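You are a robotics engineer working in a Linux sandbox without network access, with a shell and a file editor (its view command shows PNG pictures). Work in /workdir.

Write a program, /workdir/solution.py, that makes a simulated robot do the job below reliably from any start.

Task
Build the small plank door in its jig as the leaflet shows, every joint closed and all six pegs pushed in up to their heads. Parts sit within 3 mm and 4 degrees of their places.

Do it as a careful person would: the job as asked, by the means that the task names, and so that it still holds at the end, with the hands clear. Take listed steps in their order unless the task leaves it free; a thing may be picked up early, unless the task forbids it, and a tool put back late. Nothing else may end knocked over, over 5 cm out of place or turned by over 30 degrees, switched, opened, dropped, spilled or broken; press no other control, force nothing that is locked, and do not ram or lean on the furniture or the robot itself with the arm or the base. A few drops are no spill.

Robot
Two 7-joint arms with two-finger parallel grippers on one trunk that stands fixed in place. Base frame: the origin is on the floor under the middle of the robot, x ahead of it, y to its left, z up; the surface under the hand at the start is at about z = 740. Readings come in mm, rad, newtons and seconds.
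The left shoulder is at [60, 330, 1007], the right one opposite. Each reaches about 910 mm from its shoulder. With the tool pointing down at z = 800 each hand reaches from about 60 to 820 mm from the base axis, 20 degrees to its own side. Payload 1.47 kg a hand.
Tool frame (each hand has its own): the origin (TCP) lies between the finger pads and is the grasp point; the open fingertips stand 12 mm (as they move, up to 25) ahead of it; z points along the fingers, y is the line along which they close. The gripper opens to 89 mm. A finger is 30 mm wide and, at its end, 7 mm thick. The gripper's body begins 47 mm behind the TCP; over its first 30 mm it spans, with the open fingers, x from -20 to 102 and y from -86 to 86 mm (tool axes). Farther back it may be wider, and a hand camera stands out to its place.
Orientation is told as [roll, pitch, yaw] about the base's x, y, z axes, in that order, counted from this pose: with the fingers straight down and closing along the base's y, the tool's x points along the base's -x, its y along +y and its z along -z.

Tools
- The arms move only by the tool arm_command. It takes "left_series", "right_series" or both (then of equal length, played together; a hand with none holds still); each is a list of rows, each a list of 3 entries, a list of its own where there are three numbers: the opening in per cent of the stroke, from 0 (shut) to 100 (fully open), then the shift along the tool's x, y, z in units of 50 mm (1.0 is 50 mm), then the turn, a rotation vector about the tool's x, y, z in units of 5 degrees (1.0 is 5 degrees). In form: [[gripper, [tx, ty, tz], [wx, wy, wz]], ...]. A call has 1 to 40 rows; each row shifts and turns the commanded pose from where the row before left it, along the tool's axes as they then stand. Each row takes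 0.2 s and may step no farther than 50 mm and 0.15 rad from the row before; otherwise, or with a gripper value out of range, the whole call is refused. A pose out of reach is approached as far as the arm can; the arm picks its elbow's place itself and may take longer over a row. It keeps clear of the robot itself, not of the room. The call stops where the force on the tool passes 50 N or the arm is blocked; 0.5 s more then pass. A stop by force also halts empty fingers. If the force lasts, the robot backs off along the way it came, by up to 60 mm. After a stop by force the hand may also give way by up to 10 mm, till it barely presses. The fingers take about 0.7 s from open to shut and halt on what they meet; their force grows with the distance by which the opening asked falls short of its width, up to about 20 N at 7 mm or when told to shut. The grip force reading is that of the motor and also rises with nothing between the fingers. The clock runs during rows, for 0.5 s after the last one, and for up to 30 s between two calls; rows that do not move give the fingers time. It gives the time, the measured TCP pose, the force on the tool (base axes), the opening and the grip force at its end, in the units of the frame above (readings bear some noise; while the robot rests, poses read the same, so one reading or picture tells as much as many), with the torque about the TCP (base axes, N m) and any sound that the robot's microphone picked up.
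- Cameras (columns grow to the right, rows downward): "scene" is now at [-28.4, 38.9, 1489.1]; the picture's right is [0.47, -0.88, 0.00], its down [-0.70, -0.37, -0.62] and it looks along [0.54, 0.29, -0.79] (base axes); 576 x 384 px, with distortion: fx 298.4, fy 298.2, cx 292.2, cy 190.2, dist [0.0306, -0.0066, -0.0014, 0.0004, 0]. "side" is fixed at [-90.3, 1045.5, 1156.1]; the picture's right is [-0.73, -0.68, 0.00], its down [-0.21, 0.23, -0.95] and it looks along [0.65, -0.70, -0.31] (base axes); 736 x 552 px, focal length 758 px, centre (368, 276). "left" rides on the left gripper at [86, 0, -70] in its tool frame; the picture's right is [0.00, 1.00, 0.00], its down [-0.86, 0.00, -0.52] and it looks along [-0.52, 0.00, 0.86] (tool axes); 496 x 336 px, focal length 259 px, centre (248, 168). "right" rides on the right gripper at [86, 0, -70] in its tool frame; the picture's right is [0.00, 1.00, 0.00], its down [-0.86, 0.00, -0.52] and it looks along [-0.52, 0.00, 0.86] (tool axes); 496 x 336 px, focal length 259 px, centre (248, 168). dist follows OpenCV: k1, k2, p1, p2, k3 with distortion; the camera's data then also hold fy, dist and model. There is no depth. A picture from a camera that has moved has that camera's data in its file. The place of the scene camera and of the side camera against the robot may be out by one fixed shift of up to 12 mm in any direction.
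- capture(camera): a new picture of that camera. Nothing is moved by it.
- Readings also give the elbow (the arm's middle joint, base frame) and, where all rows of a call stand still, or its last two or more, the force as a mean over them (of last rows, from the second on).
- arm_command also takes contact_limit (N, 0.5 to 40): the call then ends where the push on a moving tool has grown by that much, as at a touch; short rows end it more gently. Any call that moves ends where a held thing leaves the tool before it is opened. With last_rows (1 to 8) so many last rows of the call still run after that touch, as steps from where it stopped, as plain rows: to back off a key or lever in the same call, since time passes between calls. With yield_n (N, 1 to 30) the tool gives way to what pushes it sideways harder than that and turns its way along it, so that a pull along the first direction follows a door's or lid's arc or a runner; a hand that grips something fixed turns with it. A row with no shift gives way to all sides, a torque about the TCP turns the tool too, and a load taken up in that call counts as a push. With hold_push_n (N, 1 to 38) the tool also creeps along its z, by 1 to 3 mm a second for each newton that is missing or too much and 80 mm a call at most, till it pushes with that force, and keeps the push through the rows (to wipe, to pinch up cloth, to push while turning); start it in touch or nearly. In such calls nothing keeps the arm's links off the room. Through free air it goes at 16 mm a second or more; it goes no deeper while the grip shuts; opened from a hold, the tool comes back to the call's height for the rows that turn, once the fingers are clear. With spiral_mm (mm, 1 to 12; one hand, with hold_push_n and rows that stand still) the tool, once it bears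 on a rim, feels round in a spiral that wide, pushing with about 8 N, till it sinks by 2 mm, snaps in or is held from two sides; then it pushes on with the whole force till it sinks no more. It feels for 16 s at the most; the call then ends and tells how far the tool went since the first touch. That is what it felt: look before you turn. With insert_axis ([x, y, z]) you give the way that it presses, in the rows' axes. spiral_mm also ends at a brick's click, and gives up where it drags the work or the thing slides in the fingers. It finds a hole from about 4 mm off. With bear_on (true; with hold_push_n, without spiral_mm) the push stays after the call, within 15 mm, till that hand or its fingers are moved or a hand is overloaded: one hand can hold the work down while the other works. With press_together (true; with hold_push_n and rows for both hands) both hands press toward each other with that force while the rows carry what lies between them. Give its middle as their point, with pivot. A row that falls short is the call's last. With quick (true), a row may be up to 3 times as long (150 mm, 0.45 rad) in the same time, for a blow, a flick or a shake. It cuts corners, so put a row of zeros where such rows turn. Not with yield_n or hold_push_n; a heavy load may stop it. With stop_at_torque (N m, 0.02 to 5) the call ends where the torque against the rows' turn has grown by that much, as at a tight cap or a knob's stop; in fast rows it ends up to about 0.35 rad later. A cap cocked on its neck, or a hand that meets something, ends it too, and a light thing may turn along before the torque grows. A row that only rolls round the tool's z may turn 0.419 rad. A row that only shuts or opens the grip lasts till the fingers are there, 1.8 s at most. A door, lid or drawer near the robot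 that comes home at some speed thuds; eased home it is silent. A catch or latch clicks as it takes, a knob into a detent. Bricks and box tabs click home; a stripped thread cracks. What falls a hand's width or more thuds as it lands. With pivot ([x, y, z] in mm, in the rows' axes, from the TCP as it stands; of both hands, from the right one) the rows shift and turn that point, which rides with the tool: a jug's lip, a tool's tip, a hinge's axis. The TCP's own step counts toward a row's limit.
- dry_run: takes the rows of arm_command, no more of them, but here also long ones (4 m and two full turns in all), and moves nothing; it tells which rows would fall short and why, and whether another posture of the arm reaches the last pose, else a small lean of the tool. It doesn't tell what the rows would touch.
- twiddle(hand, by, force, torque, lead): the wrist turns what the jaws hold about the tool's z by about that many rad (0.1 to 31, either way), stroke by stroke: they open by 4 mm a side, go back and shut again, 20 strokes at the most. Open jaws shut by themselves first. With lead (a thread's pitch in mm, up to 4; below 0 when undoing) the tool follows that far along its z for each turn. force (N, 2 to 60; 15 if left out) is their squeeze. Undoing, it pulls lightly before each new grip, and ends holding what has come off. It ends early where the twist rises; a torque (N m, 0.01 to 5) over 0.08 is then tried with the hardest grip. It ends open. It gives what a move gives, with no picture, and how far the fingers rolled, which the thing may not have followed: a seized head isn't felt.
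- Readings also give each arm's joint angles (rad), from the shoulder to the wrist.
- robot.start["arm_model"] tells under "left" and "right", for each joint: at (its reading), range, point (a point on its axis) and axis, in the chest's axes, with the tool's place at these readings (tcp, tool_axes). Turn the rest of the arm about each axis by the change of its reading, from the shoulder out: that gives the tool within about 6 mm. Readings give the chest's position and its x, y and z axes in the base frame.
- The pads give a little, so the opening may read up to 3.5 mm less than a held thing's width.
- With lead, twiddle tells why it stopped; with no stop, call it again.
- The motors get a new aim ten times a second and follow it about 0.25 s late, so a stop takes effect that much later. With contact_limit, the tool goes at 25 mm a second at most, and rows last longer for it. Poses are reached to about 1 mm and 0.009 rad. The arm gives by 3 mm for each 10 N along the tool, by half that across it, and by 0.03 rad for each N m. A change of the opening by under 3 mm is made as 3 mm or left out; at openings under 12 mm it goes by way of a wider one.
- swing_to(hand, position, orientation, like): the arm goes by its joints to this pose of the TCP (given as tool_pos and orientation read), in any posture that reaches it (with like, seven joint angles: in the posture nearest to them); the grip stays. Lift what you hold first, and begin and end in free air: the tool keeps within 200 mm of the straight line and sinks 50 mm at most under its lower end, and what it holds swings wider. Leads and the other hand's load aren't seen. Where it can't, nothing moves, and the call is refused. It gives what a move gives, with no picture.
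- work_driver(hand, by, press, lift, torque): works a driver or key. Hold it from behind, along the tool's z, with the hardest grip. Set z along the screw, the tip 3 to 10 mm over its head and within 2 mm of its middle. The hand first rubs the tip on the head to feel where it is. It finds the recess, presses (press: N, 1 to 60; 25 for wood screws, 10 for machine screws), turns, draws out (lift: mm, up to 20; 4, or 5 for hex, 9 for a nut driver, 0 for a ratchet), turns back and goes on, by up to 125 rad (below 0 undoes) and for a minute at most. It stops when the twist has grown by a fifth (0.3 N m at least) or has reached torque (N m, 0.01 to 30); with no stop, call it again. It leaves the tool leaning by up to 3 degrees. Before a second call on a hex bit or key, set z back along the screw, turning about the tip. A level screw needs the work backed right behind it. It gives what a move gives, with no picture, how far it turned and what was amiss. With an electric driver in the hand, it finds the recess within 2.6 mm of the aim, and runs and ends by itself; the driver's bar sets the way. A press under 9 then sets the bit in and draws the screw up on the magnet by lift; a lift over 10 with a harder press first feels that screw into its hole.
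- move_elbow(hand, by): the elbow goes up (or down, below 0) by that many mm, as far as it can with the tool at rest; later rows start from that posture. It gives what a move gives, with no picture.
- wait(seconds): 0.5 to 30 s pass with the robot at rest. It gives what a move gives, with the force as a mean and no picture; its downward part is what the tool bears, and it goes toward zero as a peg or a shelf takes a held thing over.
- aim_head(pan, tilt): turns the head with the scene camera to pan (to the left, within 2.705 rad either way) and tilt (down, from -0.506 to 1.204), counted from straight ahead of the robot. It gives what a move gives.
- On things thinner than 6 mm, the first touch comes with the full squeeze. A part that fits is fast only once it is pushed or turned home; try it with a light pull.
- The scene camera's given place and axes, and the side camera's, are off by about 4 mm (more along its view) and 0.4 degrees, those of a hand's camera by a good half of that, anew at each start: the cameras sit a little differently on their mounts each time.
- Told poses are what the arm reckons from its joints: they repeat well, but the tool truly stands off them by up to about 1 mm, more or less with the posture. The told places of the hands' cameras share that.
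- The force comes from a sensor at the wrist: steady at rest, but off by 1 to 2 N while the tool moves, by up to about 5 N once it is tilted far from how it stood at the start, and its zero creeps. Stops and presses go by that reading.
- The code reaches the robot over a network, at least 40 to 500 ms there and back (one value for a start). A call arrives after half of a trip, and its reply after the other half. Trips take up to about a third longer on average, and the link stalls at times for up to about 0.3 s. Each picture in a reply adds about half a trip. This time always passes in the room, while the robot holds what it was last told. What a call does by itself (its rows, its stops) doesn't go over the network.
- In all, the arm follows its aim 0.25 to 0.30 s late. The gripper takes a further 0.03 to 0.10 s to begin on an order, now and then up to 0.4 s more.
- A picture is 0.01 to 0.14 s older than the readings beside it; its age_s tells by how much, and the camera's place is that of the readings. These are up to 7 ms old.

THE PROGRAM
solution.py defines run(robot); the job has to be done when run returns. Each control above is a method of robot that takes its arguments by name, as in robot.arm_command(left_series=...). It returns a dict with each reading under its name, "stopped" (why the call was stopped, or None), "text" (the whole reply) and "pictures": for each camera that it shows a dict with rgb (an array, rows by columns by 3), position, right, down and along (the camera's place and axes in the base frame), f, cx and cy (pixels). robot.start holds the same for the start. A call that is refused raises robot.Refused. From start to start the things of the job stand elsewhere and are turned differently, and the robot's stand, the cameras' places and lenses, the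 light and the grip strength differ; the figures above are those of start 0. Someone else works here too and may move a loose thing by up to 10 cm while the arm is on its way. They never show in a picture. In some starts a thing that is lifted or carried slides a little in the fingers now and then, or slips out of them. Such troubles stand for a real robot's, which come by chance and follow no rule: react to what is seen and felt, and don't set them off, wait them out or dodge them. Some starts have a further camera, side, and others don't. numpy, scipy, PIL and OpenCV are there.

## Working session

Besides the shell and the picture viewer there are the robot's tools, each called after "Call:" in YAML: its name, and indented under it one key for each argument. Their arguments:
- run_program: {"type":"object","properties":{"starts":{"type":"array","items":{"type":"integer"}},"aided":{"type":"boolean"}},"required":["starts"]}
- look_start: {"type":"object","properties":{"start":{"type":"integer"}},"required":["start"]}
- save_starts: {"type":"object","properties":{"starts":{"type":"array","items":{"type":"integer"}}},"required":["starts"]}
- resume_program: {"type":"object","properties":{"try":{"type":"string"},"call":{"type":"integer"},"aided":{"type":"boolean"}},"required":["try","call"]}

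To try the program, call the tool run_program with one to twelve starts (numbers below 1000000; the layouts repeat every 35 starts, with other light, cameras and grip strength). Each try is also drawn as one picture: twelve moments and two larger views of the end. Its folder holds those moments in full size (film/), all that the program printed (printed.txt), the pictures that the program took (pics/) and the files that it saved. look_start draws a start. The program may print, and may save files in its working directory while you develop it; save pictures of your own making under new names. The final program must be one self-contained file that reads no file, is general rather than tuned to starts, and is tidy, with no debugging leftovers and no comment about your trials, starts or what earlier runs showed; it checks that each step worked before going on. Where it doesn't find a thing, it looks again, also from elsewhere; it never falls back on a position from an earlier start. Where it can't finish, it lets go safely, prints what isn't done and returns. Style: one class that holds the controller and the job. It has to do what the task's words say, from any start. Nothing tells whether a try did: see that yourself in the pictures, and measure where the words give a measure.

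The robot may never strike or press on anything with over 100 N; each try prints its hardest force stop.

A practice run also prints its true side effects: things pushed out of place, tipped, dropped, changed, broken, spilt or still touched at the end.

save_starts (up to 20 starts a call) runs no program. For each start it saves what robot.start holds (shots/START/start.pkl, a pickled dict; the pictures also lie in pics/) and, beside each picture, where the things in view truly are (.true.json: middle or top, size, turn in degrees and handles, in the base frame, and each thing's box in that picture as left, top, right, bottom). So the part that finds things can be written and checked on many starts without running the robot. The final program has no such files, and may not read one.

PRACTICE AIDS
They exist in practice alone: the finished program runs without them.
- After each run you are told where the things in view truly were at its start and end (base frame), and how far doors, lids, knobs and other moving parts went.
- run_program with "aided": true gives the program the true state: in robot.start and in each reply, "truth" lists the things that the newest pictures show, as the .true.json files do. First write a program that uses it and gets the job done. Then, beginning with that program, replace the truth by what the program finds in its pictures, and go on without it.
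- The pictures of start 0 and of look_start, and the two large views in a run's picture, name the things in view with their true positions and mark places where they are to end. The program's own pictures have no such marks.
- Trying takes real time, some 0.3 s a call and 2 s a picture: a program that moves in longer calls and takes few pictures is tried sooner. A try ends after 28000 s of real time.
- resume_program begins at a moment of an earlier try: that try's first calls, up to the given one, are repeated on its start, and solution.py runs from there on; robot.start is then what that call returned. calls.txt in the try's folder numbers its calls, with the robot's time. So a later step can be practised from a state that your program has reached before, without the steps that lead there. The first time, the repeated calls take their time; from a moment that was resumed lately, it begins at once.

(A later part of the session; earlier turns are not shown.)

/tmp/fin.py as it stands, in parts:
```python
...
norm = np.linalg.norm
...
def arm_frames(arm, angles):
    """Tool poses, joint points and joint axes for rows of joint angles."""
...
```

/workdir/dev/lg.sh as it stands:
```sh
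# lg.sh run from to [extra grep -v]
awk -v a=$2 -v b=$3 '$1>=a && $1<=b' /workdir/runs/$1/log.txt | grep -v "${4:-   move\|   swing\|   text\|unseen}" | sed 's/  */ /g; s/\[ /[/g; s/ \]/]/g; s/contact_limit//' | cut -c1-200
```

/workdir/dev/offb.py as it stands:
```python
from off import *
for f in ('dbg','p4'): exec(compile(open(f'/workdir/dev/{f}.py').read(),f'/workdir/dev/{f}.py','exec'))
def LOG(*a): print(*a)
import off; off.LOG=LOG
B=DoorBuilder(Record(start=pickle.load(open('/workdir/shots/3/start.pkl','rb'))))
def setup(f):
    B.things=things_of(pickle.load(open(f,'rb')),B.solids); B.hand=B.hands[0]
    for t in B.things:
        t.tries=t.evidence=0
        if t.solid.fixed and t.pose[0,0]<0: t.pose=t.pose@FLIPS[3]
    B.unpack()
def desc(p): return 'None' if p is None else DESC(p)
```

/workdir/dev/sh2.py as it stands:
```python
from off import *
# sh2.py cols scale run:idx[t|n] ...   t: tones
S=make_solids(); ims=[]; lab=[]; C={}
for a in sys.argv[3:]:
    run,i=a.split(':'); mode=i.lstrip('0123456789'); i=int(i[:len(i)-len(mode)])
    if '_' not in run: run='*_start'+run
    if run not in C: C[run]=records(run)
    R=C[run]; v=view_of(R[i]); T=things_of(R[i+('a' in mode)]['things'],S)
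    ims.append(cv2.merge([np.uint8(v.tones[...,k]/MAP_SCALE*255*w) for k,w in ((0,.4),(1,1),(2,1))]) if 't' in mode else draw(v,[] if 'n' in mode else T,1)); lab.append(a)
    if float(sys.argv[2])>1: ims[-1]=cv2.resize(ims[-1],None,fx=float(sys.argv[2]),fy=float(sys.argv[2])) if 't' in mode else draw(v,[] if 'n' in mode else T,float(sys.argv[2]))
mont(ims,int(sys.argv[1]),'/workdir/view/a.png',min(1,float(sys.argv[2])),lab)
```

View /workdir/view/a.png

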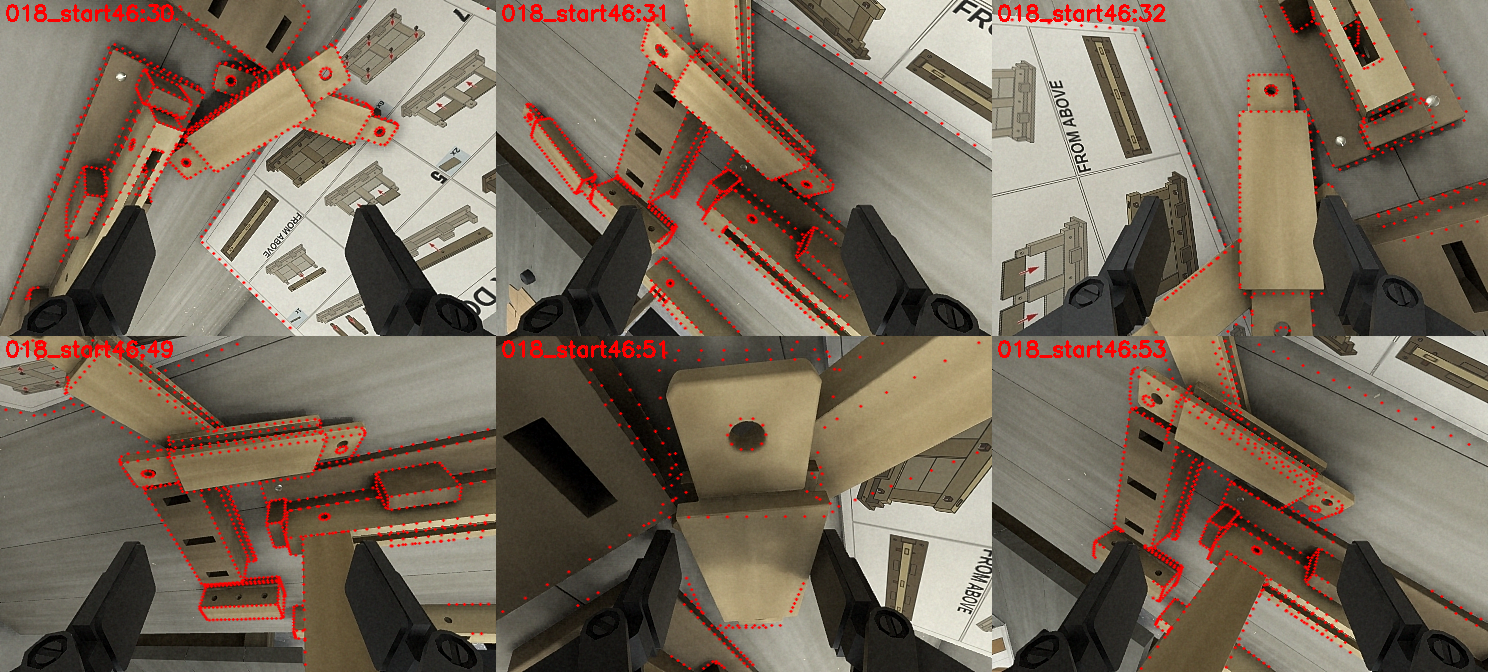

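```bash
cd /workdir; sh dev/lg.sh 018_start46 778 792 'unseen\|view\|track' | cut -c1-330 | sed 's/stopped in row//; s/(left hand): the force on the tool changed//' | head -12; echo; sh dev/lg.sh 018_start46 837 900 'unseen\|view\|track' | sed 's/stopped in row//; s/(left hand): the force on the tool changed//' | head -16; cd dev; python3 sh2.py 3 1 018_start46:121 018_start46:123 018_start46:137
```

```text
 778 move [744.26 539.09 768.29] miss [0.66 -0.68 0.51 0.05 0. -0.06] F [-0.8 0.4 0.4] [-0.09 -0.11 -0.02] 53.8 {'': 8} [2.45 -1.23 -2.25 1.02 -1.06 1.18 -1.88]
 779 move [744.26 539.09 768.29] miss [0.64 -0.54 0.61 -0.07 0. -0.06] F [-0.6 0.4 0.1] [-0.11 -0.09 -0.01] 40.2 [2.45 -1.23 -2.25 1.02 -1.06 1.18 -1.88]
 781 move [727.54 504.97 768.31] miss [8.57 -0.24 3.44 -0.23 0.18 -0.34] F [13.5 9.1 1.2] [-0.22 0.13 -0.4] 40.2 {'': 25} [2.41 -1.14 -2.26 1.19 -1.05 1.13 -1.8]
 781 SETBACK the end rail didn't come free
 782 text  4  by as much as was asked; the commanded pose now lies on the row's line, as far along as the tool got
 782 move [730.8 512.1 833.2] miss [-11.67 0.72 -57.05 -0.08 -0.29 -0.11] F [2.1 -0.1 0.8] [-0.1 -0.06 -0.03] 40.2 {'': 15}  4  [2.41 -1.15 -2.2
 782 text every row is in reach
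 784 move [726.83 504.68 843.47] miss [0.15 -0.88 -0. 0.08 0.12 -0.] F [-0.9 0.6 -0.2] [-0.12 -0.14 -0.02] 40.2 [2.39 -1.04 -2.19 1.2 -1. 1.24 -1.81]
 787 text  21  by as much as was asked; the commanded pose now lies on the row's line, as far along as the tool got
 787 move [726.83 504.68 765.06] miss [6.95 -0.36 36.69 0.13 0.06 -0.] F [-1.5 0.4 1.3] [-0.09 -0.09 -0.02] 40.2 {'': 10}  21  [2.39 -1.1 -2.21 
 788 move [726.8 505.2 802.4] miss [0.33 -0.31 -0.47 0. 0. 0.] F [-0.4 0.3 0.4] [-0.08 -0.06 0.] 45.2 [2.39 -1.1 -2.21 1.21 -1.05 1.19 -1.78]
 789 move [726.8 505.2 802.4] miss [-0.19 0.58 -0.78 -0.4 0. 0.] F [1.2 -1. -0.4] [-0.09 -0.23 -0.02] 53.8 [2.39 -1.1 -2.2 1.22 -1.05 1.18 -1.78]

 838 move [742.77 523.46 767.51] miss [-0.81 -0.41 -0.58 -0.03 0.19 -0.01] F [-0.3 0.4 0.] [-0.08 -0.07 -0.02] 40.2 [-0.23 1.01 -0.01 1.12 -0.17 0.91 -2.15]
 841 move [742.73 523.36 842.49] miss [-0.33 -0.05 -0.74 -0.03 0.3 -0.01] F [-0.9 0.8 -0.2] [-0.13 -0.14 -0.04] 40.2 {'': 25} [-0.24 0.91 0. 1.08 -0.16 1.05 -2.17]
 844 move [742.73 523.36 902.45] miss [0.32 -0.16 -1.12 -0.03 0.3 -0.01] F [-0.9 0.7 -0.1] [-0.12 -0.14 -0.04] 40.2 [-0.24 0.87 0.01 0.98 -0.16 1.19 -2.19]
 844 SETBACK the arm didn't get up into free air
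 844 text every row is in reach
 846 move [742.92 523.67 843.7] miss [0.03 0.47 -0.61 -0.01 0.04 0.05] F [-0.3 1. -0.5] [-0.16 -0.05 -0.02] 40.2 [-0.24 0.91 0.01 1.07 -0.17 1.06 -2.17]
 855 move [742.92 523.67 766.37] miss [1.45 0.32 0.18 -0.02 0.04 -0.01] F [-1.7 0.2 3.8] [-0.19 0. -0.07] 40.2 {'': 10} [-0.25 1.02 0.01 1.1 -0.18 0.92 -2.15]
 856 move [743.23 524.34 766.5] miss [0.32 0.33 -1.98 -0.02 -0.08 -0.01] F [-0.8 0.9 0.5] [-0.18 -0.1 -0.02] 45.2 [-0.25 1.02 0.01 1.1 -0.18 0.92 -2.14]
 857 move [743.32 524.55 765.24] miss [0.32 0.33 -0.7 -0.02 -0.08 -0.01] F [-0.8 0.5 0.3] [-0.1 -0.12 -0.01] 48.0 [-0.25 1.02 0.01 1.1 -0.18 0.92 -2.14]
 860 move [743.32 524.55 815.24] miss [0.38 0.2 -0.61 -0.02 0.04 -0.01] F [-0.9 0.5 0.2] [-0.09 -0.13 -0.03] 48.0 {'': 15} [-0.23 0.95 -0.02 1.09 -0.15 1. -2.17]
 862 move [743.32 524.55 830.24] miss [0.41 0.11 -0.21 -0.13 0.04 0.05] F [-0.8 0.3 0.1] [-0.07 -0.11 -0.03] 48.0 {'': 15} [-0.23 0.93 -0.02 1.09 -0.15 1.03 -2.18]
 862 text every row is in reach
 868 move [728.61 448.57 882.48] miss [-0.55 -0.53 -0.83 -0. 0.05 -0.23] F [-1.5 0.8 0.] [-0.17 -0.22 -0.08] 88.9 [0.16 0.8 -0.35 1.22 -0.14 1.09 -0.18]
 872 move [461.2 467.23 1128.74] miss [-0.05 0.14 -0.96 -0. -0.06 -0.19] F [-1.7 0.6 0.1] [-0.13 -0.27 -0.1] 88.9 [0.28 -0.29 -0.34 1.91 -0.47 1.46 -0.16]
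 875 swing [0.82 -0.63 -0.95 2.16 0.28 0.93 -2.19] [0.82 -0.63 -0.95 2.17 0.28 0.93 -2.19]
 875 text every row is in reach
```

View /workdir/view/a.png

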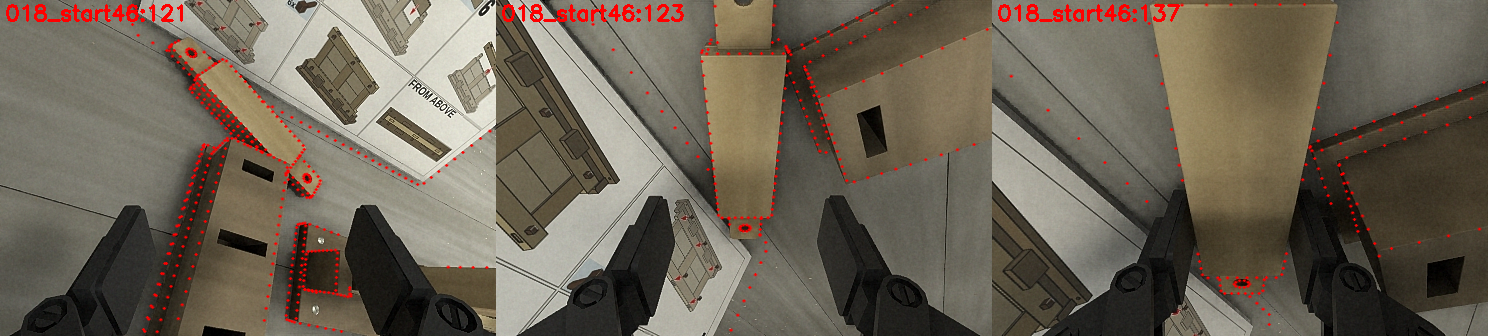

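```bash
cd /workdir; sh dev/lg.sh 018_start18 1300 1500 '   move\|   text\|unseen\|view\|CHECK' | cut -c1-175 | head -50; grep -h REFUSED runs/01[78]_*/log.txt | wc -l;  grep -h "   swing" runs/01[78]_*/log.txt | wc -l
```

```text
 1308 swing [1.99 0.33 -2.69 1.96 0.38 1.23 2.35] [1.85 0.36 -2.58 1.96 0.44 1.25 2.31]
 1313 track peg 51 [0.61] [420.02 590.74 766.84] [0.07 0.01 0.09 -0. 0.01 0.]
 1320 track peg 51 [0.6] [420.03 590.78 766.86] [0.01 0.03 0.03 0. 0.01 -0.01]
 1331 track peg 35 [0.65 0.61 0.42] [382.44 590.63 843.91] [0.4 0.13 1.04 -0. -0.44 0.03]
 1336 REFUSED [1.66 0.38 -2.49 1.91 0.5 1.33 2.23] [1.48 -0.69 -0.94 1.9 -0.74 1.39 -2.53]
 1339 REFUSED [1.74 0.41 -2.44 1.92 0.5 1.3 2.13] [0.98 -0.39 -0.92 1.72 -0.24 1.8 0.03]
 1343 swing [1.43 0.49 -2.12 1.68 0.46 1.98 0.74] [1.4 0.52 -2.12 1.68 0.48 1.99 0.72]
 1345 REFUSED [1.43 0.58 -2.11 1.67 0.54 2.02 0.78] [0.98 -0.39 -0.92 1.72 -0.24 1.8 0.03]
 1348 REFUSED [1.48 0.63 -2.12 1.67 0.6 2.04 0.83] [-1.67 0.68 2.21 1.9 -0.73 1.39 -2.54]
 1350 REFUSED [1.52 0.68 -2.12 1.67 0.66 2.06 0.89] [-0.07 -0.01 0.1 1.69 0.05 2.47 -0.78]
 1352 REFUSED [1.57 0.72 -2.13 1.67 0.71 2.09 0.94] [1.09 -0.12 -1.04 1.77 0.42 2.29 0.62]
 1352 SETBACK there is no way to the place of the peg
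 1359 REFUSED [1.63 0.76 -2.14 1.67 0.76 2.11 1.01] [-0.67 -0.29 0.02 1.93 0.22 1.23 2.44]
 1361 REFUSED [1.67 0.8 -2.15 1.68 0.8 2.13 1.06] [0.87 -0.35 -0.87 1.81 0.23 1.72 2.48]
 1364 swing [1.78 0.55 -2.08 1.72 0.79 2.23 1.84] [1.74 0.58 -2.08 1.72 0.81 2.25 1.82]
 1367 REFUSED [1.85 0.71 -2.12 1.74 0.98 2.28 1.95] [0.87 -0.35 -0.87 1.81 0.23 1.72 2.48]
 1370 REFUSED [1.99 0.82 -2.16 1.78 1.13 2.29 2.09] [-0.58 -0.29 -0.07 1.93 0.19 1.23 2.46]
 1372 REFUSED [2.13 0.91 -2.2 1.81 1.25 2.28 2.16] [1.07 -0.38 -0.86 1.9 0.41 1.62 3.07]
 1378 swing [2.24 0.62 -2.13 1.91 1.19 2.19 2.85] [2.24 0.62 -2.13 1.91 1.19 2.18 2.85]
 1382 REFUSED [2.49 0.73 -2.17 1.98 1.36 2.08 2.19] [1.07 -0.38 -0.86 1.9 0.41 1.62 3.07]
 1385 REFUSED [2.67 0.86 -2.19 2.02 1.51 2.02 2.16] [-0.45 -0.29 -0.17 1.93 0.16 1.22 2.49]
 1387 REFUSED [2.82 0.97 -2.2 2.06 1.62 1.96 2.14] [1.28 -0.38 -0.79 1.97 0.48 1.47 3.13]
 1392 swing [2.75 0.65 -2.17 2.01 1.35 1.99 2.96] [2.72 0.68 -2.17 2.01 1.37 2.02 2.96]
 1396 REFUSED [2.85 0.87 -2.18 2.06 1.57 2.01 2.15] [1.28 -0.38 -0.79 1.97 0.48 1.47 3.13]
 1399 REFUSED [2.92 1.1 -2.21 2.1 1.77 2.06 2.15] [0.02 -0.35 -0.55 1.93 -0.01 1.21 2.62]
 1404 swing [2.21 0.59 -2.16 1.86 1.06 2.07 2.74] [2.16 0.62 -2.15 1.85 1.09 2.11 2.72]
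 1407 REFUSED [2.39 0.69 -2.19 1.91 1.19 2. 2.17] [0.02 -0.35 -0.55 1.93 -0.01 1.21 2.62]
 1410 REFUSED [2.52 0.79 -2.19 1.93 1.3 1.97 2.13] [1.35 -0.46 -0.94 1.87 0.21 1.6 3.16]
 1412 REFUSED [2.64 0.88 -2.2 1.96 1.39 1.94 2.11] [-0.16 -0.32 -0.4 1.93 0.06 1.21 2.56]
 1414 REFUSED [2.74 0.95 -2.22 1.98 1.46 1.91 2.1] [1.42 -0.43 -0.88 1.9 0.28 1.52 3.18]
 1418 swing [2.66 0.59 -2.17 1.9 1.13 2.05 2.87] [2.66 0.59 -2.17 1.9 1.13 2.05 2.87]
 1421 REFUSED [2.77 0.74 -2.18 1.94 1.3 2.04 2.12] [1.42 -0.43 -0.88 1.9 0.28 1.52 3.18]
 1424 REFUSED [2.85 0.9 -2.2 1.98 1.46 2.06 2.12] [-0.51 -0.29 -0.12 1.93 0.17 1.23 2.48]
 1426 REFUSED [2.92 1.06 -2.23 2. 1.61 2.1 2.12] [1.37 -0.38 -0.82 1.95 0.46 1.52 3.09]
 1431 swing [2.87 0.64 -2.17 1.99 1.32 2.02 2.95] [2.83 0.67 -2.16 1.99 1.34 2.06 2.95]
 1440 swing [1.37 -0.38 -0.82 1.95 0.46 1.52 3.09] [1.22 -0.33 -0.71 1.94 0.52 1.55 3.04]
 1449 swing [-0.51 -0.29 -0.12 1.93 0.17 1.23 2.48] [-0.5 -0.29 -0.13 1.93 0.18 1.22 2.48]
 1495 track peg 178 [0.02 0.04 0.04 0.72] [383.15 590.84 745.74] [0.56 0.18 -12.24 0.65 4.54 -0.02]
50
846
```

```bash
cd /workdir/dev; cat > t25.py <<'E'
from offb import *
import re
arm=B.hands[0].arm
rows=[]
for f in sorted(glob.glob('/workdir/runs/01[78]_*/log.txt')):
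    q=None
    for l in open(f):
        g=re.findall(r'\[([^\]]*)\]',l)
        if 'LOG' in l: continue
        if '   move' in l:
            q=np.array(g[-1].split(),float); left=norm(arm_frames(arm,q[None])[0][0][:3,3]-np.array(g[0].split(),float))<40
        elif '   swing' in l or 'REFUSED' in l:
            a,b=(np.array(x.split(),float) for x in g); ref='REFUSED' in l
            a=a if ref else q
            Q=a+(b-a)*np.linspace(0,1,21)[:,None]; F,pts,_=arm_frames(arm,Q); P=F[:,:3,3]
            d=P[-1]-P[0]; t=np.clip((P-P[0])@d/(d@d+1e-6),0,1); dev=norm(P-P[0]-t[:,None]*d,axis=1).max(); sink=min(P[0,2],P[-1,2])-P[:,2].min()
            if left: rows.append((ref,dev,sink,np.abs(b-a).max(),norm(pts[:,3,:2],axis=1).min(),np.abs(b).max()))
            if not ref: q=b
R=np.array(rows)
print(R[R[:,0]==1].round(1)[::2])
ok=R[R[:,0]==0]; print(np.percentile(ok,[0,50,75,90,95,99,100],axis=0))
E
python3 t25.py; cd ..; grep "PLAN" runs/018_start18/log.txt | awk '$1>1280 && $1<1310' | cut -c1-200
```

```text
[[   1.   192.4    0.     2.3  271.7    2.7]
 [   1.   252.5    0.     2.4  363.3    2.4]
 [   1.   199.1  197.5    2.5  313.5    2. ]
 [   1.  1216.2  272.     4.7  276.2    2.8]
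 [   1.   110.6  105.6    2.1  244.7    2.2]
 [   1.  1136.4    6.7    3.6  239.8    2.8]
 [   1.   109.8  105.2    2.1  258.     1.8]
 [   1.   348.5  347.     4.3  218.8    2.5]
 [   1.    53.6   53.3    1.1  189.2    2.3]
 [   1.    79.2   77.1    1.4  160.6    2.5]
 [   1.   171.6  148.6    2.6  136.2    2.5]
 [   1.    98.2   88.7    1.4  190.     3.1]
 [   1.   137.8  125.6    1.5  189.     3.1]
 [   1.   313.2  188.5    2.9  147.4    2.6]
 [   1.    97.9   93.3    1.2  189.3    3.2]
 [   1.   124.8  116.9    1.4  191.5    3.2]
 [   1.   292.   179.8    3.4  160.     2.5]
 [   1.  1118.1    0.     3.4  240.6    2.8]
 [   1.   120.   112.9    1.8  304.3    2.5]
 [   1.    21.7    2.8    4.7  327.3    2.3]
 [   1.   152.4  149.4    4.9  256.7    2.7]
 [   1.    61.9   60.8    1.2  237.4    2.2]
 [   1.   145.   134.7    4.3  323.4    2.2]
 [   1.    56.    52.8    1.2  279.6    2.2]
 [   1.    63.    57.3    1.4  287.7    2.2]]
[[  0.     0.16   0.     0.18  66.67   1.77]
 [  0.    93.92  10.93   1.91 309.9    2.22]
 [  0.   182.09 130.97   3.09 357.23   2.51]
 [  0.   233.26 186.15   4.29 441.27   2.69]
 [  0.   282.8  209.21   4.76 482.46   2.74]
 [  0.   398.21 331.61   5.41 545.63   2.92]
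 [  0.   847.33 493.96   5.74 600.5    3.04]]
 1291 PLAN peg at [420. 591. 767.] -> [569. 290. 787.] cost 3.1 ease 0.06 w 12/26 pick [ -0. -20.   0.] home [ -0. -20.  -0.] short 0 grip [-35.   1.  15.] n24
```

```bash
cd /workdir; sh dev/lg.sh 018_start10 790 1900 '   move\|   swing\|   text\|unseen\|track stile\|CHECK\|groove\|track peg\|track .* rail' | cut -c1-250 | awk '/view/{v=$3;next}{print "v"v,$0}' | head -60; grep PUSH runs/018_start10/log.txt | sed 's/array//g; s/  */ /g'
```

```text
v80  790 track board 60 [0.66] [642.1 -80.11 780.52] [0.33 0.06 -0.05 -0.01 0.05 -0.09]
v81  797 SETBACK the board slipped out
v88  817 find board 0.78 0.78 [532.28 -20.01 760.]
v90  825 track board 99 [0.8] [532.22 -19.88 759.5] [0.4 -0.13 0.32 -0.1 0.37 0.17]
v90  825 PLAN none board [532.22 -19.88 759.5]
v92  925 track board 75 [0.78] [682.1 -80.33 781.19] [-0.1 0.02 0.67 -0.05 0.1 0.02]
v92  926 PLAN board at [682. -80. 781.] -> [622. 325. 902.] cost -1.3 ease 0.52 w 8/22 pick [-20. 0. 90.] home [-20. -0. 90.] short 0 grip [-0. 5. 23.] n30
v93  938 track board 46 [0.66] [681.62 -80.42 781.15] [-0.47 -0.09 -0.04 0.01 -0.11 -0.03]
v94  944 track board 32 [0.53] [681.75 -80.37 781.11] [0.12 0.06 -0.04 -0. 0.03 0.05]
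v97  972 probe 100 [0. 0. 0.] True level 92.8
v98  986 probe 61 [0. 0. 0.] True level 53.9
v98  1002 home level 5.6 short 0
v100  1020 track board 87 [0.64 0.61 0.23 0.28 0.27 0.11 0.38 0.43 0.46 0.18 0.16 0.14 0.32 0.36 0.17 0.21 0.17 0.06 0.07 0.06] [622.76 324.66 901.89] [0.59 0.08 -0. 0.06 -0.37 0.26]
v100  1020 inspect board [0.59 0.08 -0. 0.06 -0.37 0.26] [1.12 0.1]
v102  1038 track board 99 [0.81] [532.16 -19.76 759.32] [0.11 -0.12 0.14 0.11 -0.05 0.06]
v102  1038 PLAN none board [532.16 -19.76 759.32]
v104  1191 track board 98 [0.78] [532.35 -20.1 759.71] [-0.22 0.33 -0.37 0.15 -0.51 -0.06]
v104  1194 PUSH board [532.35 -20.1 759.71] [array([556.82, -21.91, 857.79]), array([556.82, -21.91, 807.79]), array([556.82, -21.91, 807.79]), array([506.74, 78.07, 807.79])] [-2.29 -34.3 175.96] [-2.29 -
v105  1199 track board 35 [0.66] [532.3 -19.91 759.7] [-0.03 -0.19 0.06 -0.08 -0. -0.08]
v105  1206 SETBACK the fingers didn't land on the board
v107  1217 track board 99 [0.48 0.73] [528.21 -19.93 758.69] [-1.17 0.3 4.03 -3.26 -1.4 -1.79]
v107  1217 PLAN none board [528.21 -19.93 758.69]
v107  1298 REFUSED [-1.01 0.88 2.14 2.12 -1.49 1.34 1.21] [-2.81 -0.21 -2.52 1.39 2.59 -1.17 -0.97]
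v109  1331 PLAN peg at [470. -42. 767.] -> [432. 680. 745.] cost 2.0 ease 1.00 w 12/26 pick [-0. 0. -180.] home [-0. -0. 120.] short 0 grip [-14. 24. 22.] n34
v113  1384 home level 0.2 short 0
v115  1400 track board 104 [0.8] [528.61 -20.26 758.98] [-0.06 0.33 -0.49 0.03 -0.32 -0.22]
v115  1401 PLAN none board [528.61 -20.26 758.98]
v117  1497 PLAN peg at [470. -80. 767.] -> [532. 180. 745.] cost 2.2 ease 1.00 w 12/26 pick [-0. 0. -180.] home [-0. -0. 90.] short 0 grip [0. 27. 22.] n32
v121  1538 home level 0.1 short 0
v123  1559 track board 106 [0.8] [528.79 -19.8 758.85] [0.21 -0.46 -0.09 -0.07 -0.22 -0.04]
v123  1559 PLAN none board [528.79 -19.8 758.85]
v125  1603 PLAN peg at [470. -118. 767.] -> [532. 280. 745.] cost 2.4 ease 1.00 w 12/26 pick [-0. 0. 0.] home [0. 0. 90.] short 0 grip [0. -27. 22.] n32
v129  1654 home level 0.8 short 0
v131  1676 track board 106 [0.79] [528.43 -20.25 758.73] [-0.08 0.45 0.38 -0. 0.24 0.06]
v131  1676 PLAN none board [528.43 -20.25 758.73]
v133  1702 track board 106 [0.79] [528.13 -19.88 758.86] [-0.25 -0.37 0.2 0.04 0.04 0.33]
v133  1707 PUSH board [528.13 -19.88 758.86] [array([553.22, -19.96, 856.16]), array([553.22, -19.96, 806.16]), array([553.22, -19.96, 806.16]), array([507.37, 779.8 , 806.16])] [-0.12 -34.38 179.8] [-0.12
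v134  1713 track board 33 [0.63] [528.17 -19.97 758.83] [0.04 0.09 -0.02 -0.07 -0.08 -0.04]
v136  1749 FAILTRACK board 117 [0. -0.07] [480.31 779.87 757.83] [-0.04 0.03 2.23 -0.73 -0.66 -0.77]
v136  1749 SETBACK the board isn't where it was
v143  1779 find board 0.46 0.46 [314.08 835.74 747.16]
 1194 PUSH board [532.35 -20.1 759.71] [([556.82, -21.91, 857.79]), ([556.82, -21.91, 807.79]), ([556.82, -21.91, 807.79]), ([506.74, 78.07, 807.79])] [ -2.29 -34.3 175.96] [ -2.29 -34.3 175.96]
 1707 PUSH board [528.13 -19.88 758.86] [([553.22, -19.96, 856.16]), ([553.22, -19.96, 806.16]), ([553.22, -19.96, 806.16]), ([507.37, 779.8 , 806.16])] [ -0.12 -34.38 179.8 ] [ -0.12 -34.38 179.8 ]
```

```bash
cd /workdir; sh dev/lg.sh 018_start10 1780 2200 '   move\|   swing\|   text\|unseen\|CHECK\|groove\|track peg\|track .* rail' | cut -c1-150 | awk '/view/{v=$3;next}{print "v"v,$0}' | grep -v " track" | head -30; sh dev/lg.sh 018_start10 1199 1207 'view\|text' | cut -c1-150; cd dev; python3 sh2.py 3 1 018_start10:88 018_start10:89 018_start10:104 018_start10:133 018_start10:134 018_start10:140
```

```text
v167  1940 find board 0.76 0.76 [526.99 -9.23 762.2]
v169  1956 PLAN board at [528. -9. 761.] -> [622. 155. 902.] cost 4.0 ease 1.00 w 66/73 pick [-0. -21. 103.] home [-0. -90. 90.] short 20 grip [-19. 15. 1.
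v174  1977 probe 100 [0. 0. 0.] True level 93.1
v175  1984 probe 61 [0. 0. 0.] True level 53.8
v175  1990 home level 20.1 short 20
v177  2006 inspect board [-2.26 0.32 3.97 -0.06 -0.43 -0.22] [2.78 4.07]
v177  2017 pressed 0.5447597075217345
v179  2024 inspect board [-2.02 0.12 3.81 -0.06 -0.77 -0.2] [2.71 3.93]
v181  2033 PLAN stile at [403. 225. 760.] -> [622. 240. 950.] cost -1.6 ease 1.00 w 22/36 pick [-10. 1. 85.] home [-10. -0. 90.] short 0 grip [0. 4. 12.] n
v183  2045 SETBACK the stile slipped out
v190  2063 find stile 0.76 0.76 [405.67 224.7 760.69]
v192  2069 PLAN stile at [405. 225. 760.] -> [622. 240. 950.] cost -1.6 ease 1.00 w 22/36 pick [10. -1. -95.] home [-10. -0. 90.] short 0 grip [0. 4. 12.] 
v194  2081 SETBACK the stile slipped out
v201  2099 find stile 0.77 0.77 [400.81 225.89 760.83]
v203  2105 PLAN stile at [401. 226. 761.] -> [622. 240. 950.] cost -1.6 ease 1.00 w 22/36 pick [-10. 1. 83.] home [-10. -0. 90.] short 0 grip [0. 4. 12.] n
v209  2128 probe 39 [0. 0. 0.] True level 32.4
v209  2136 home level 0.8 short 0
v211  2144 inspect stile [0.04 -0.13 0.79 0.03 -0.19 -0.05] [0.32 0.93]
v213  2156 PLAN peg at [434. 678. 745.] -> [619. 240. 787.] cost 4.0 ease 0.70 w 12/26 pick [-13. -7. -60.] home [-0. -20. -0.] short 4 grip [-31. 0. 22.] 
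v218  2186 probe 30 [0. 0. 0.] True level 23.9
v218  2191 home level 4.9 short 4
 1199 track board 35 [0.66] [532.3 -19.91 759.7] [-0.03 -0.19 0.06 -0.08 -0. -0.08]
 1202 move [556.82 -21.91 813.79] miss [0.18 -0.41 0.26 0.05 -0. -0.02] F [-2.3 -2.1 0.2] [0.32 -0.28 0.2] 21.6 {'': 5} [-0.37 1.07 1.3 1.99 -1.85 1.1
 1206 move [556.82 -21.91 800.79] miss [-1.43 -0.33 0.49 0.03 -0.11 0.17] F [-0.7 -1.8 3.1] [0.24 -0.29 0.22] 21.1 {'': 4} [-0.36 1.1 1.29 1.98 -1.88 
 1206 SETBACK the fingers didn't land on the board
```

View /workdir/view/a.png

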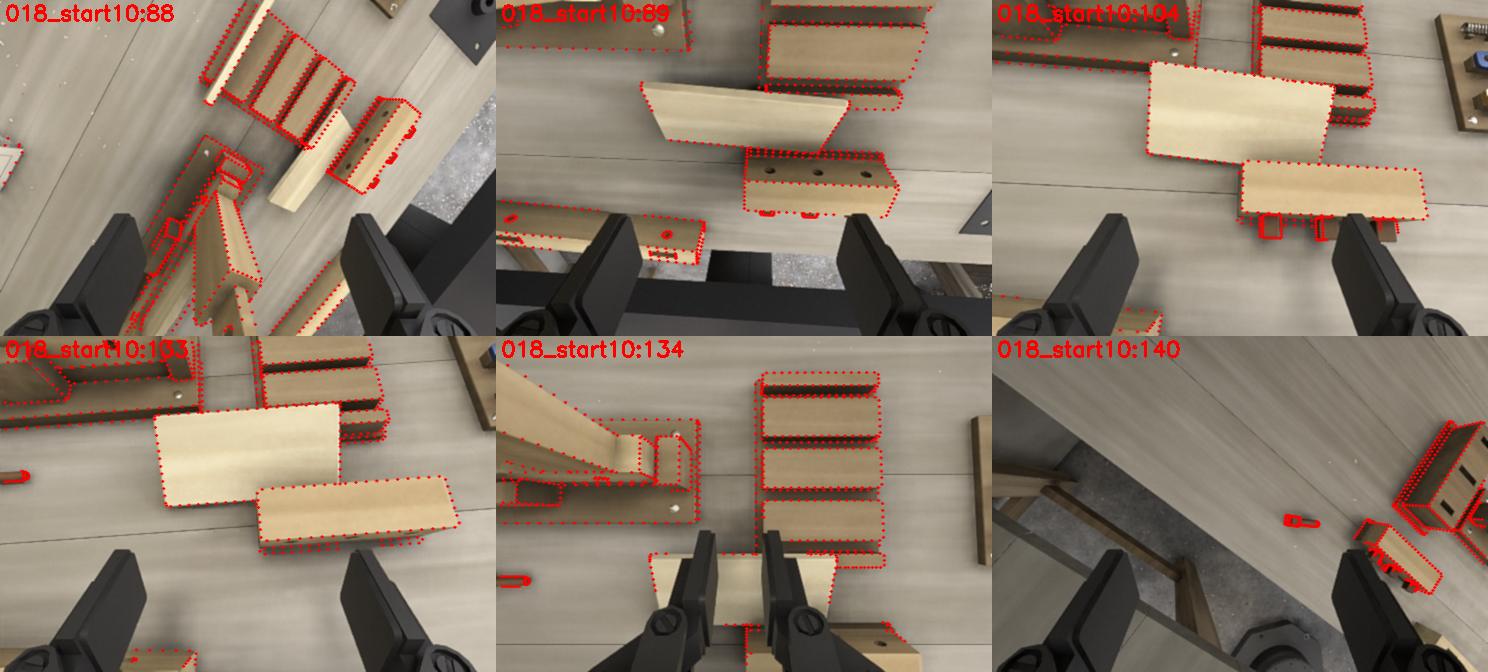

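```bash
cd /workdir; python3 dev/sm.py 017_start21; grep "PLAN board\|SETBACK\|find board" runs/017_start21/log.txt | sed 's/  */ /g' | cut -c1-190 | tail -22; cat dev/t19.py; cat dev/p1.py
```

```text
21: |S+.|none|push|M+.|E--+.|E+.|B++.|B++(2.3,3.7)p0.7(2.3,3.4)|B++(2.1,30.7)p0.9(2.9,3.9)|B---------+------------- <1323 v124 board doesn't enter its place>  <1360 v126 board isn't where it was> |none|push <1486 v147 fingers didn't land on the board>  <1500 v149 board isn't where it was> |none <1573 v160 right hand can't take the board> |none<>r|none<>|none<>|none<>|none|B <1836 v184 board slipped out> |none <1910 v195 part can be taken> |none <1960 v201 right hand can't take the board>  END 1966s cpu 270 calls 789
 770 PLAN board at [562. -81. 781.] -> [622. 154. 836.] cost -0.6 ease 1.00 w 8/22 pick [-10. -0. 90.] home [-10. -0. 90.] short 20 grip [ 1. -18. 42.] n26
 859 PLAN board at [602. -80. 781.] -> [622. 324. 836.] cost -0.6 ease 1.00 w 8/22 pick [-10. 0. 90.] home [-10. -0. 90.] short 20 grip [ -0. -18. 42.] n31
 992 PLAN board at [642. -81. 781.] -> [622. 324. 902.] cost -1.4 ease 0.50 w 8/22 pick [ 0. 0. 90.] home [ 0. 0. -90.] short 0 grip [ -0. -22. 19.] n46
 1122 PLAN board at [681. -81. 781.] -> [622. 154. 902.] cost -0.8 ease 0.34 w 8/22 pick [-20. 1. 90.] home [ 20. -0. -90.] short 0 grip [ 1. 13. 23.] n46
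 1323 SETBACK the board doesn't enter its place
 1360 SETBACK the board isn't where it was
 1399 find board 0.80 0.80 [723.69 -98.02 756.84]
 1486 SETBACK the fingers didn't land on the board
 1500 SETBACK the board isn't where it was
 1529 find board 0.76 0.76 [733.98 -98.93 743.04]
 1573 SETBACK the right hand can't take the board
 1615 SETBACK the right hand can't take the board
 1679 SETBACK the right hand can't take the board
 1718 SETBACK the right hand can't take the board
 1766 SETBACK the right hand can't take the board
 1819 PLAN board at [734. -98. 743.] -> [561. -81. 813.] cost -7.4 ease 0.75 w 66/80 pick [ 0. 0. 90.] home [ -0. -90. 180.] short 0 grip [-19. -0. 54.] n35
 1836 SETBACK the board slipped out
 1875 find board 0.76 0.76 [ 733.79 -100.41 743.07]
 1910 SETBACK no part can be taken
 1960 SETBACK the right hand can't take the board
from t8 import *
import offb; offb.LOG=lambda *a:None
kind,seed,n=sys.argv[1],int(sys.argv[2]),int(sys.argv[3]); rng=np.random.default_rng(seed); acts=[]
def carry2(p): acts.append(('IN' if p.place.kind else 'aside'+B.hand.name[0]+'%d'%p.place.pose[2,3])+'/%.1f'%p.ease); p.part.pose=p.place.pose@p.flip; p.part.tries+=1; p.place.f=p.flip
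def drag2(p): acts.append('drag'+B.hand.name[0]+str(np.r_[(p.end-B.jig.pose)[:2,3],57*heading(p.end[:,1])].round())); p.part.pose=p.end; p.part.tries+=1
B.carry,B.drag=carry2,drag2
def prepare(s,kind):
    setup(sorted(glob.glob(f'../runs/017_start{s}/things.pkl'))[-1])
    places=[p for st in B.steps for p in st]; last=max(i for i,p in enumerate(places) if p.kind==kind)-rng.integers(2 if kind=='board' else 6)
    for i,p in enumerate(places):
        if i!=last and (i<last or p.kind==kind):
            t=sorted([t for t in B.loose() if t.solid.name==p.kind],key=lambda t:-t.pose[0,3])[0]; p.f=p.flips[0]; t.pose=p.pose@p.f; secure(t,p)
    return [t for t in B.loose() if t.solid.name==kind][0]
for k in range(n):
    s=rng.choice([0,2,9,14,20,21,26,27]); part=prepare(s,kind); acts.clear()
    while 1:
        d=rng.uniform((-190,-400,0),(130,250,6.28)); part.pose=B.jig.pose@shift(*d[:2],4 if kind=='board' else 5.5)@turn(Z*d[2])@turn(Y*np.pi/2*(kind=='board'))
        if depth_among([t for t in B.things if t is not part],apply(part.pose,part.solid.cloud)).max()<-0.5: break
    if len(sys.argv)>4 and str(k) not in sys.argv[4:]: continue
    part.tries=1; dt()
    for i in range(6):
        B.hand=B.hands[0]
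        if part.place: break
        try: B.advance(B.open_places())
        except RuntimeError as e: acts.append('FAIL'); break
    print(k,s,B.jig.pose[:2,3].round(),(d*(1,1,57)).round(),*acts,'%.0fs'%dt(),flush=True)
"""Builds the small plank door in its jig: stile, rails, boards, top stile, pegs.

Lengths are in mm, angles in rad, and poses are 4 x 4 matrices in the base frame. Each thing is
modelled as it stands in the finished door: x through the door, y along the jig, z up.
"""
from bisect import bisect_left
from contextlib import suppress
from functools import lru_cache
from heapq import heappop, heappush
from itertools import combinations, islice, permutations, product
from types import SimpleNamespace as Record

import cv2
import numpy as np
from scipy.spatial import ConvexHull, cKDTree
from scipy.spatial.transform import Rotation

X, Y, Z = np.eye(3)
norm = np.linalg.norm
FLIPS = [np.diag([x, y, x * y, 1.0]) for x in (1, -1) for y in (1, -1)]     # none, and half turns about x, y, z


# ---------------------------------------------------------------- poses

def shift(*offset):
    pose = np.eye(4)
    pose[:3, 3] = np.ravel(offset)
    return pose


def turn(vector):
    pose = np.eye(4)
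    pose[:3, :3] = cv2.Rodrigues(np.asarray(vector, float))[0]
    return pose


def frame(x, y, z, origin):
    pose = np.eye(4)
    pose[:3] = np.column_stack([x, y, z, origin])
    return pose


def inverse(pose):
    return frame(*pose[:3, :3], -pose[:3, 3] @ pose[:3, :3])


def apply(pose, points):
    return np.asarray(points) @ pose[:3, :3].T + pose[:3, 3]


def unit(vector):
    return vector / np.maximum(norm(vector, axis=-1, keepdims=True), 1e-9)


def offset(a, b):
    """Shift and turn that lead from pose a to pose b, in a's axes."""
    step = inverse(a) @ b
    return np.r_[step[:3, 3], Rotation.from_matrix(step[:3, :3]).as_rotvec()]


def nudge(pose, step):
    return pose @ shift(step[:3]) @ turn(step[3:])


def heading(vector):
    return np.arctan2(vector[1], vector[0])


def upright(pose):
    """The pose rolled about its x axis till its y axis is level."""
    y = unit(np.cross(Z, pose[:3, 0]) + 1e-3 * pose[:3, 1])
    return frame(pose[:3, 0], y, np.cross(pose[:3, 0], y), pose[:3, 3])


def placed(pose, origin):
    return frame(*pose[:3, :3].T, origin)


# ---------------------------------------------------------------- solids

def block(*spans):
    """Corners of a box; each span is (from, to), or a length centred on zero."""
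    return np.array(list(product(*[s if np.ndim(s) else (-s / 2, s / 2) for s in spans])), float)


def depth_in(solid, points):
    """How far points, in the solid's axes, lie inside it; below zero outside."""
    x, y, z = ((solid.high - solid.low) / 2 - np.abs(points - (solid.high + solid.low) / 2)).T
    depth = np.minimum(np.minimum(x, y), z)
    near = depth > -15
    depth[near] = -(solid.normals @ points[near].T + solid.levels[:, None]).reshape(*solid.layout, -1).max(1).min(0)
    return depth


def piece_faces(corners):
    equations = ConvexHull(corners).equations
    return equations[np.unique(equations.round(4) + 0.0, axis=0, return_index=True)[1]]


def piece_edges(corners, faces, spacing):
    """Rows of point, direction and the two face normals along the edges of a convex piece."""
    on_face = np.abs(corners @ faces[:, :3].T + faces[:, 3]) < 1e-4
    for i, j in combinations(range(len(faces)), 2):
        ends = corners[on_face[:, i] & on_face[:, j]]
        if len(ends) >= 2:
            direction = unit(np.cross(faces[i, :3], faces[j, :3]))
            a, b = ends[np.argsort(ends @ direction)[[0, -1]]]
            count = int(round(norm(b - a) ** 0.75 * 2 / spacing))
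            for k in range(count):
                yield np.r_[a + (b - a) * (k + 0.5) / count, direction, faces[i, :3], faces[j, :3]]


def piece_skin(corners, faces, spacing):
    """Rows of point and normal spread over the faces of a convex piece."""
    for face in faces:
        u = unit(np.cross(face[:3], np.eye(3)[np.argmin(np.abs(face[:3]))]))
        axes = np.array([u, np.cross(face[:3], u)])
        flat = corners[np.abs(corners @ face[:3] + face[3]) < 1e-4] @ axes.T
        ticks = [np.linspace(a, b, 2 * max(1, round((b - a) / spacing)) + 1)[1::2]
                 for a, b in zip(flat.min(0), flat.max(0))]
        points = np.stack(np.meshgrid(*ticks), -1).reshape(-1, 2) @ axes - face[:3] * face[3]
        points = points[(points @ faces[:, :3].T + faces[:, 3]).max(1) < 1e-3]
        yield np.c_[points, np.tile(face[:3], (len(points), 1))]


def make_solid(name, pieces, holes=(), spacing=4.0):
    """A union of convex pieces with its visible edges and skin; holes are rims on faces across x."""
    faces = [piece_faces(p) for p in pieces]
    most = max(map(len, faces))
    planes = np.vstack([f[np.arange(most) % len(f)] for f in faces])
    corners = np.vstack(pieces)
    solid = Record(name=name, pieces=pieces, normals=planes[:, :3], levels=planes[:, 3],
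                   layout=(len(pieces), most), low=corners.min(0), high=corners.max(0))
    edges = np.array([e for p, f in zip(pieces, faces) for e in piece_edges(p, f, spacing)])
    across = np.cross(edges[:, 3:6], edges[:, 6:9])
    filled = np.mean([depth_in(solid, edges[:, :3] + 0.1 * (np.cos(a) * edges[:, 6:9] + np.sin(a) * across)) > 0
                      for a in (np.arange(24) + 0.5) * np.pi / 12], axis=0)
    edges = np.c_[edges, filled][(np.abs(filled - 0.5) > 0.03) & (filled < 0.9)]
    rims = [np.r_[c + HOLE_RADIUS * (np.cos(a) * Y + np.sin(a) * Z), np.cos(a) * Z - np.sin(a) * Y,
                  np.sign(c[0]) * X, np.sign(c[0]) * X, 0.25]
            for c in holes for a in np.arange(10) * np.pi / 5]
    solid.edges = np.vstack([edges, *rims])
    skin = np.vstack([s for p, f in zip(pieces, faces) for s in piece_skin(p, f, 1.6 * spacing)])
    solid.skin = skin[depth_in(solid, skin[:, :3] + 0.1 * skin[:, 3:]) < 0]
    solid.inner = (solid.skin[:, :3] - 3 * solid.skin[:, 3:])[::3]
    solid.cloud = np.vstack([corners, edges[:, :3], solid.skin[:, :3]])
    return solid


def hides(solid, eye, points, slack=0.05):
    """Which of the sight lines from the eye to the points, all in the solid's axes, it cuts."""
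    rays = points - eye
    rays[np.abs(rays) < 1e-9] = 1e-9
    a, b = (solid.low + slack - eye) / rays, (solid.high - slack - eye) / rays
    cut = np.maximum(np.minimum(a, b).max(1), 0) < np.minimum(np.maximum(a, b).min(1), 1)
    if cut.any():
        rate = (solid.normals @ rays[cut].T + 3e-10).reshape(*solid.layout, -1)
        at = -(solid.normals @ eye + solid.levels + slack).reshape(*solid.layout, 1) / rate
        enter = np.maximum(np.where(rate < 0, at, 0).max(1), 0)
        cut[cut] = (enter < np.minimum(np.where(rate > 0, at, 1).min(1), 1)).any(0)
    return cut
```

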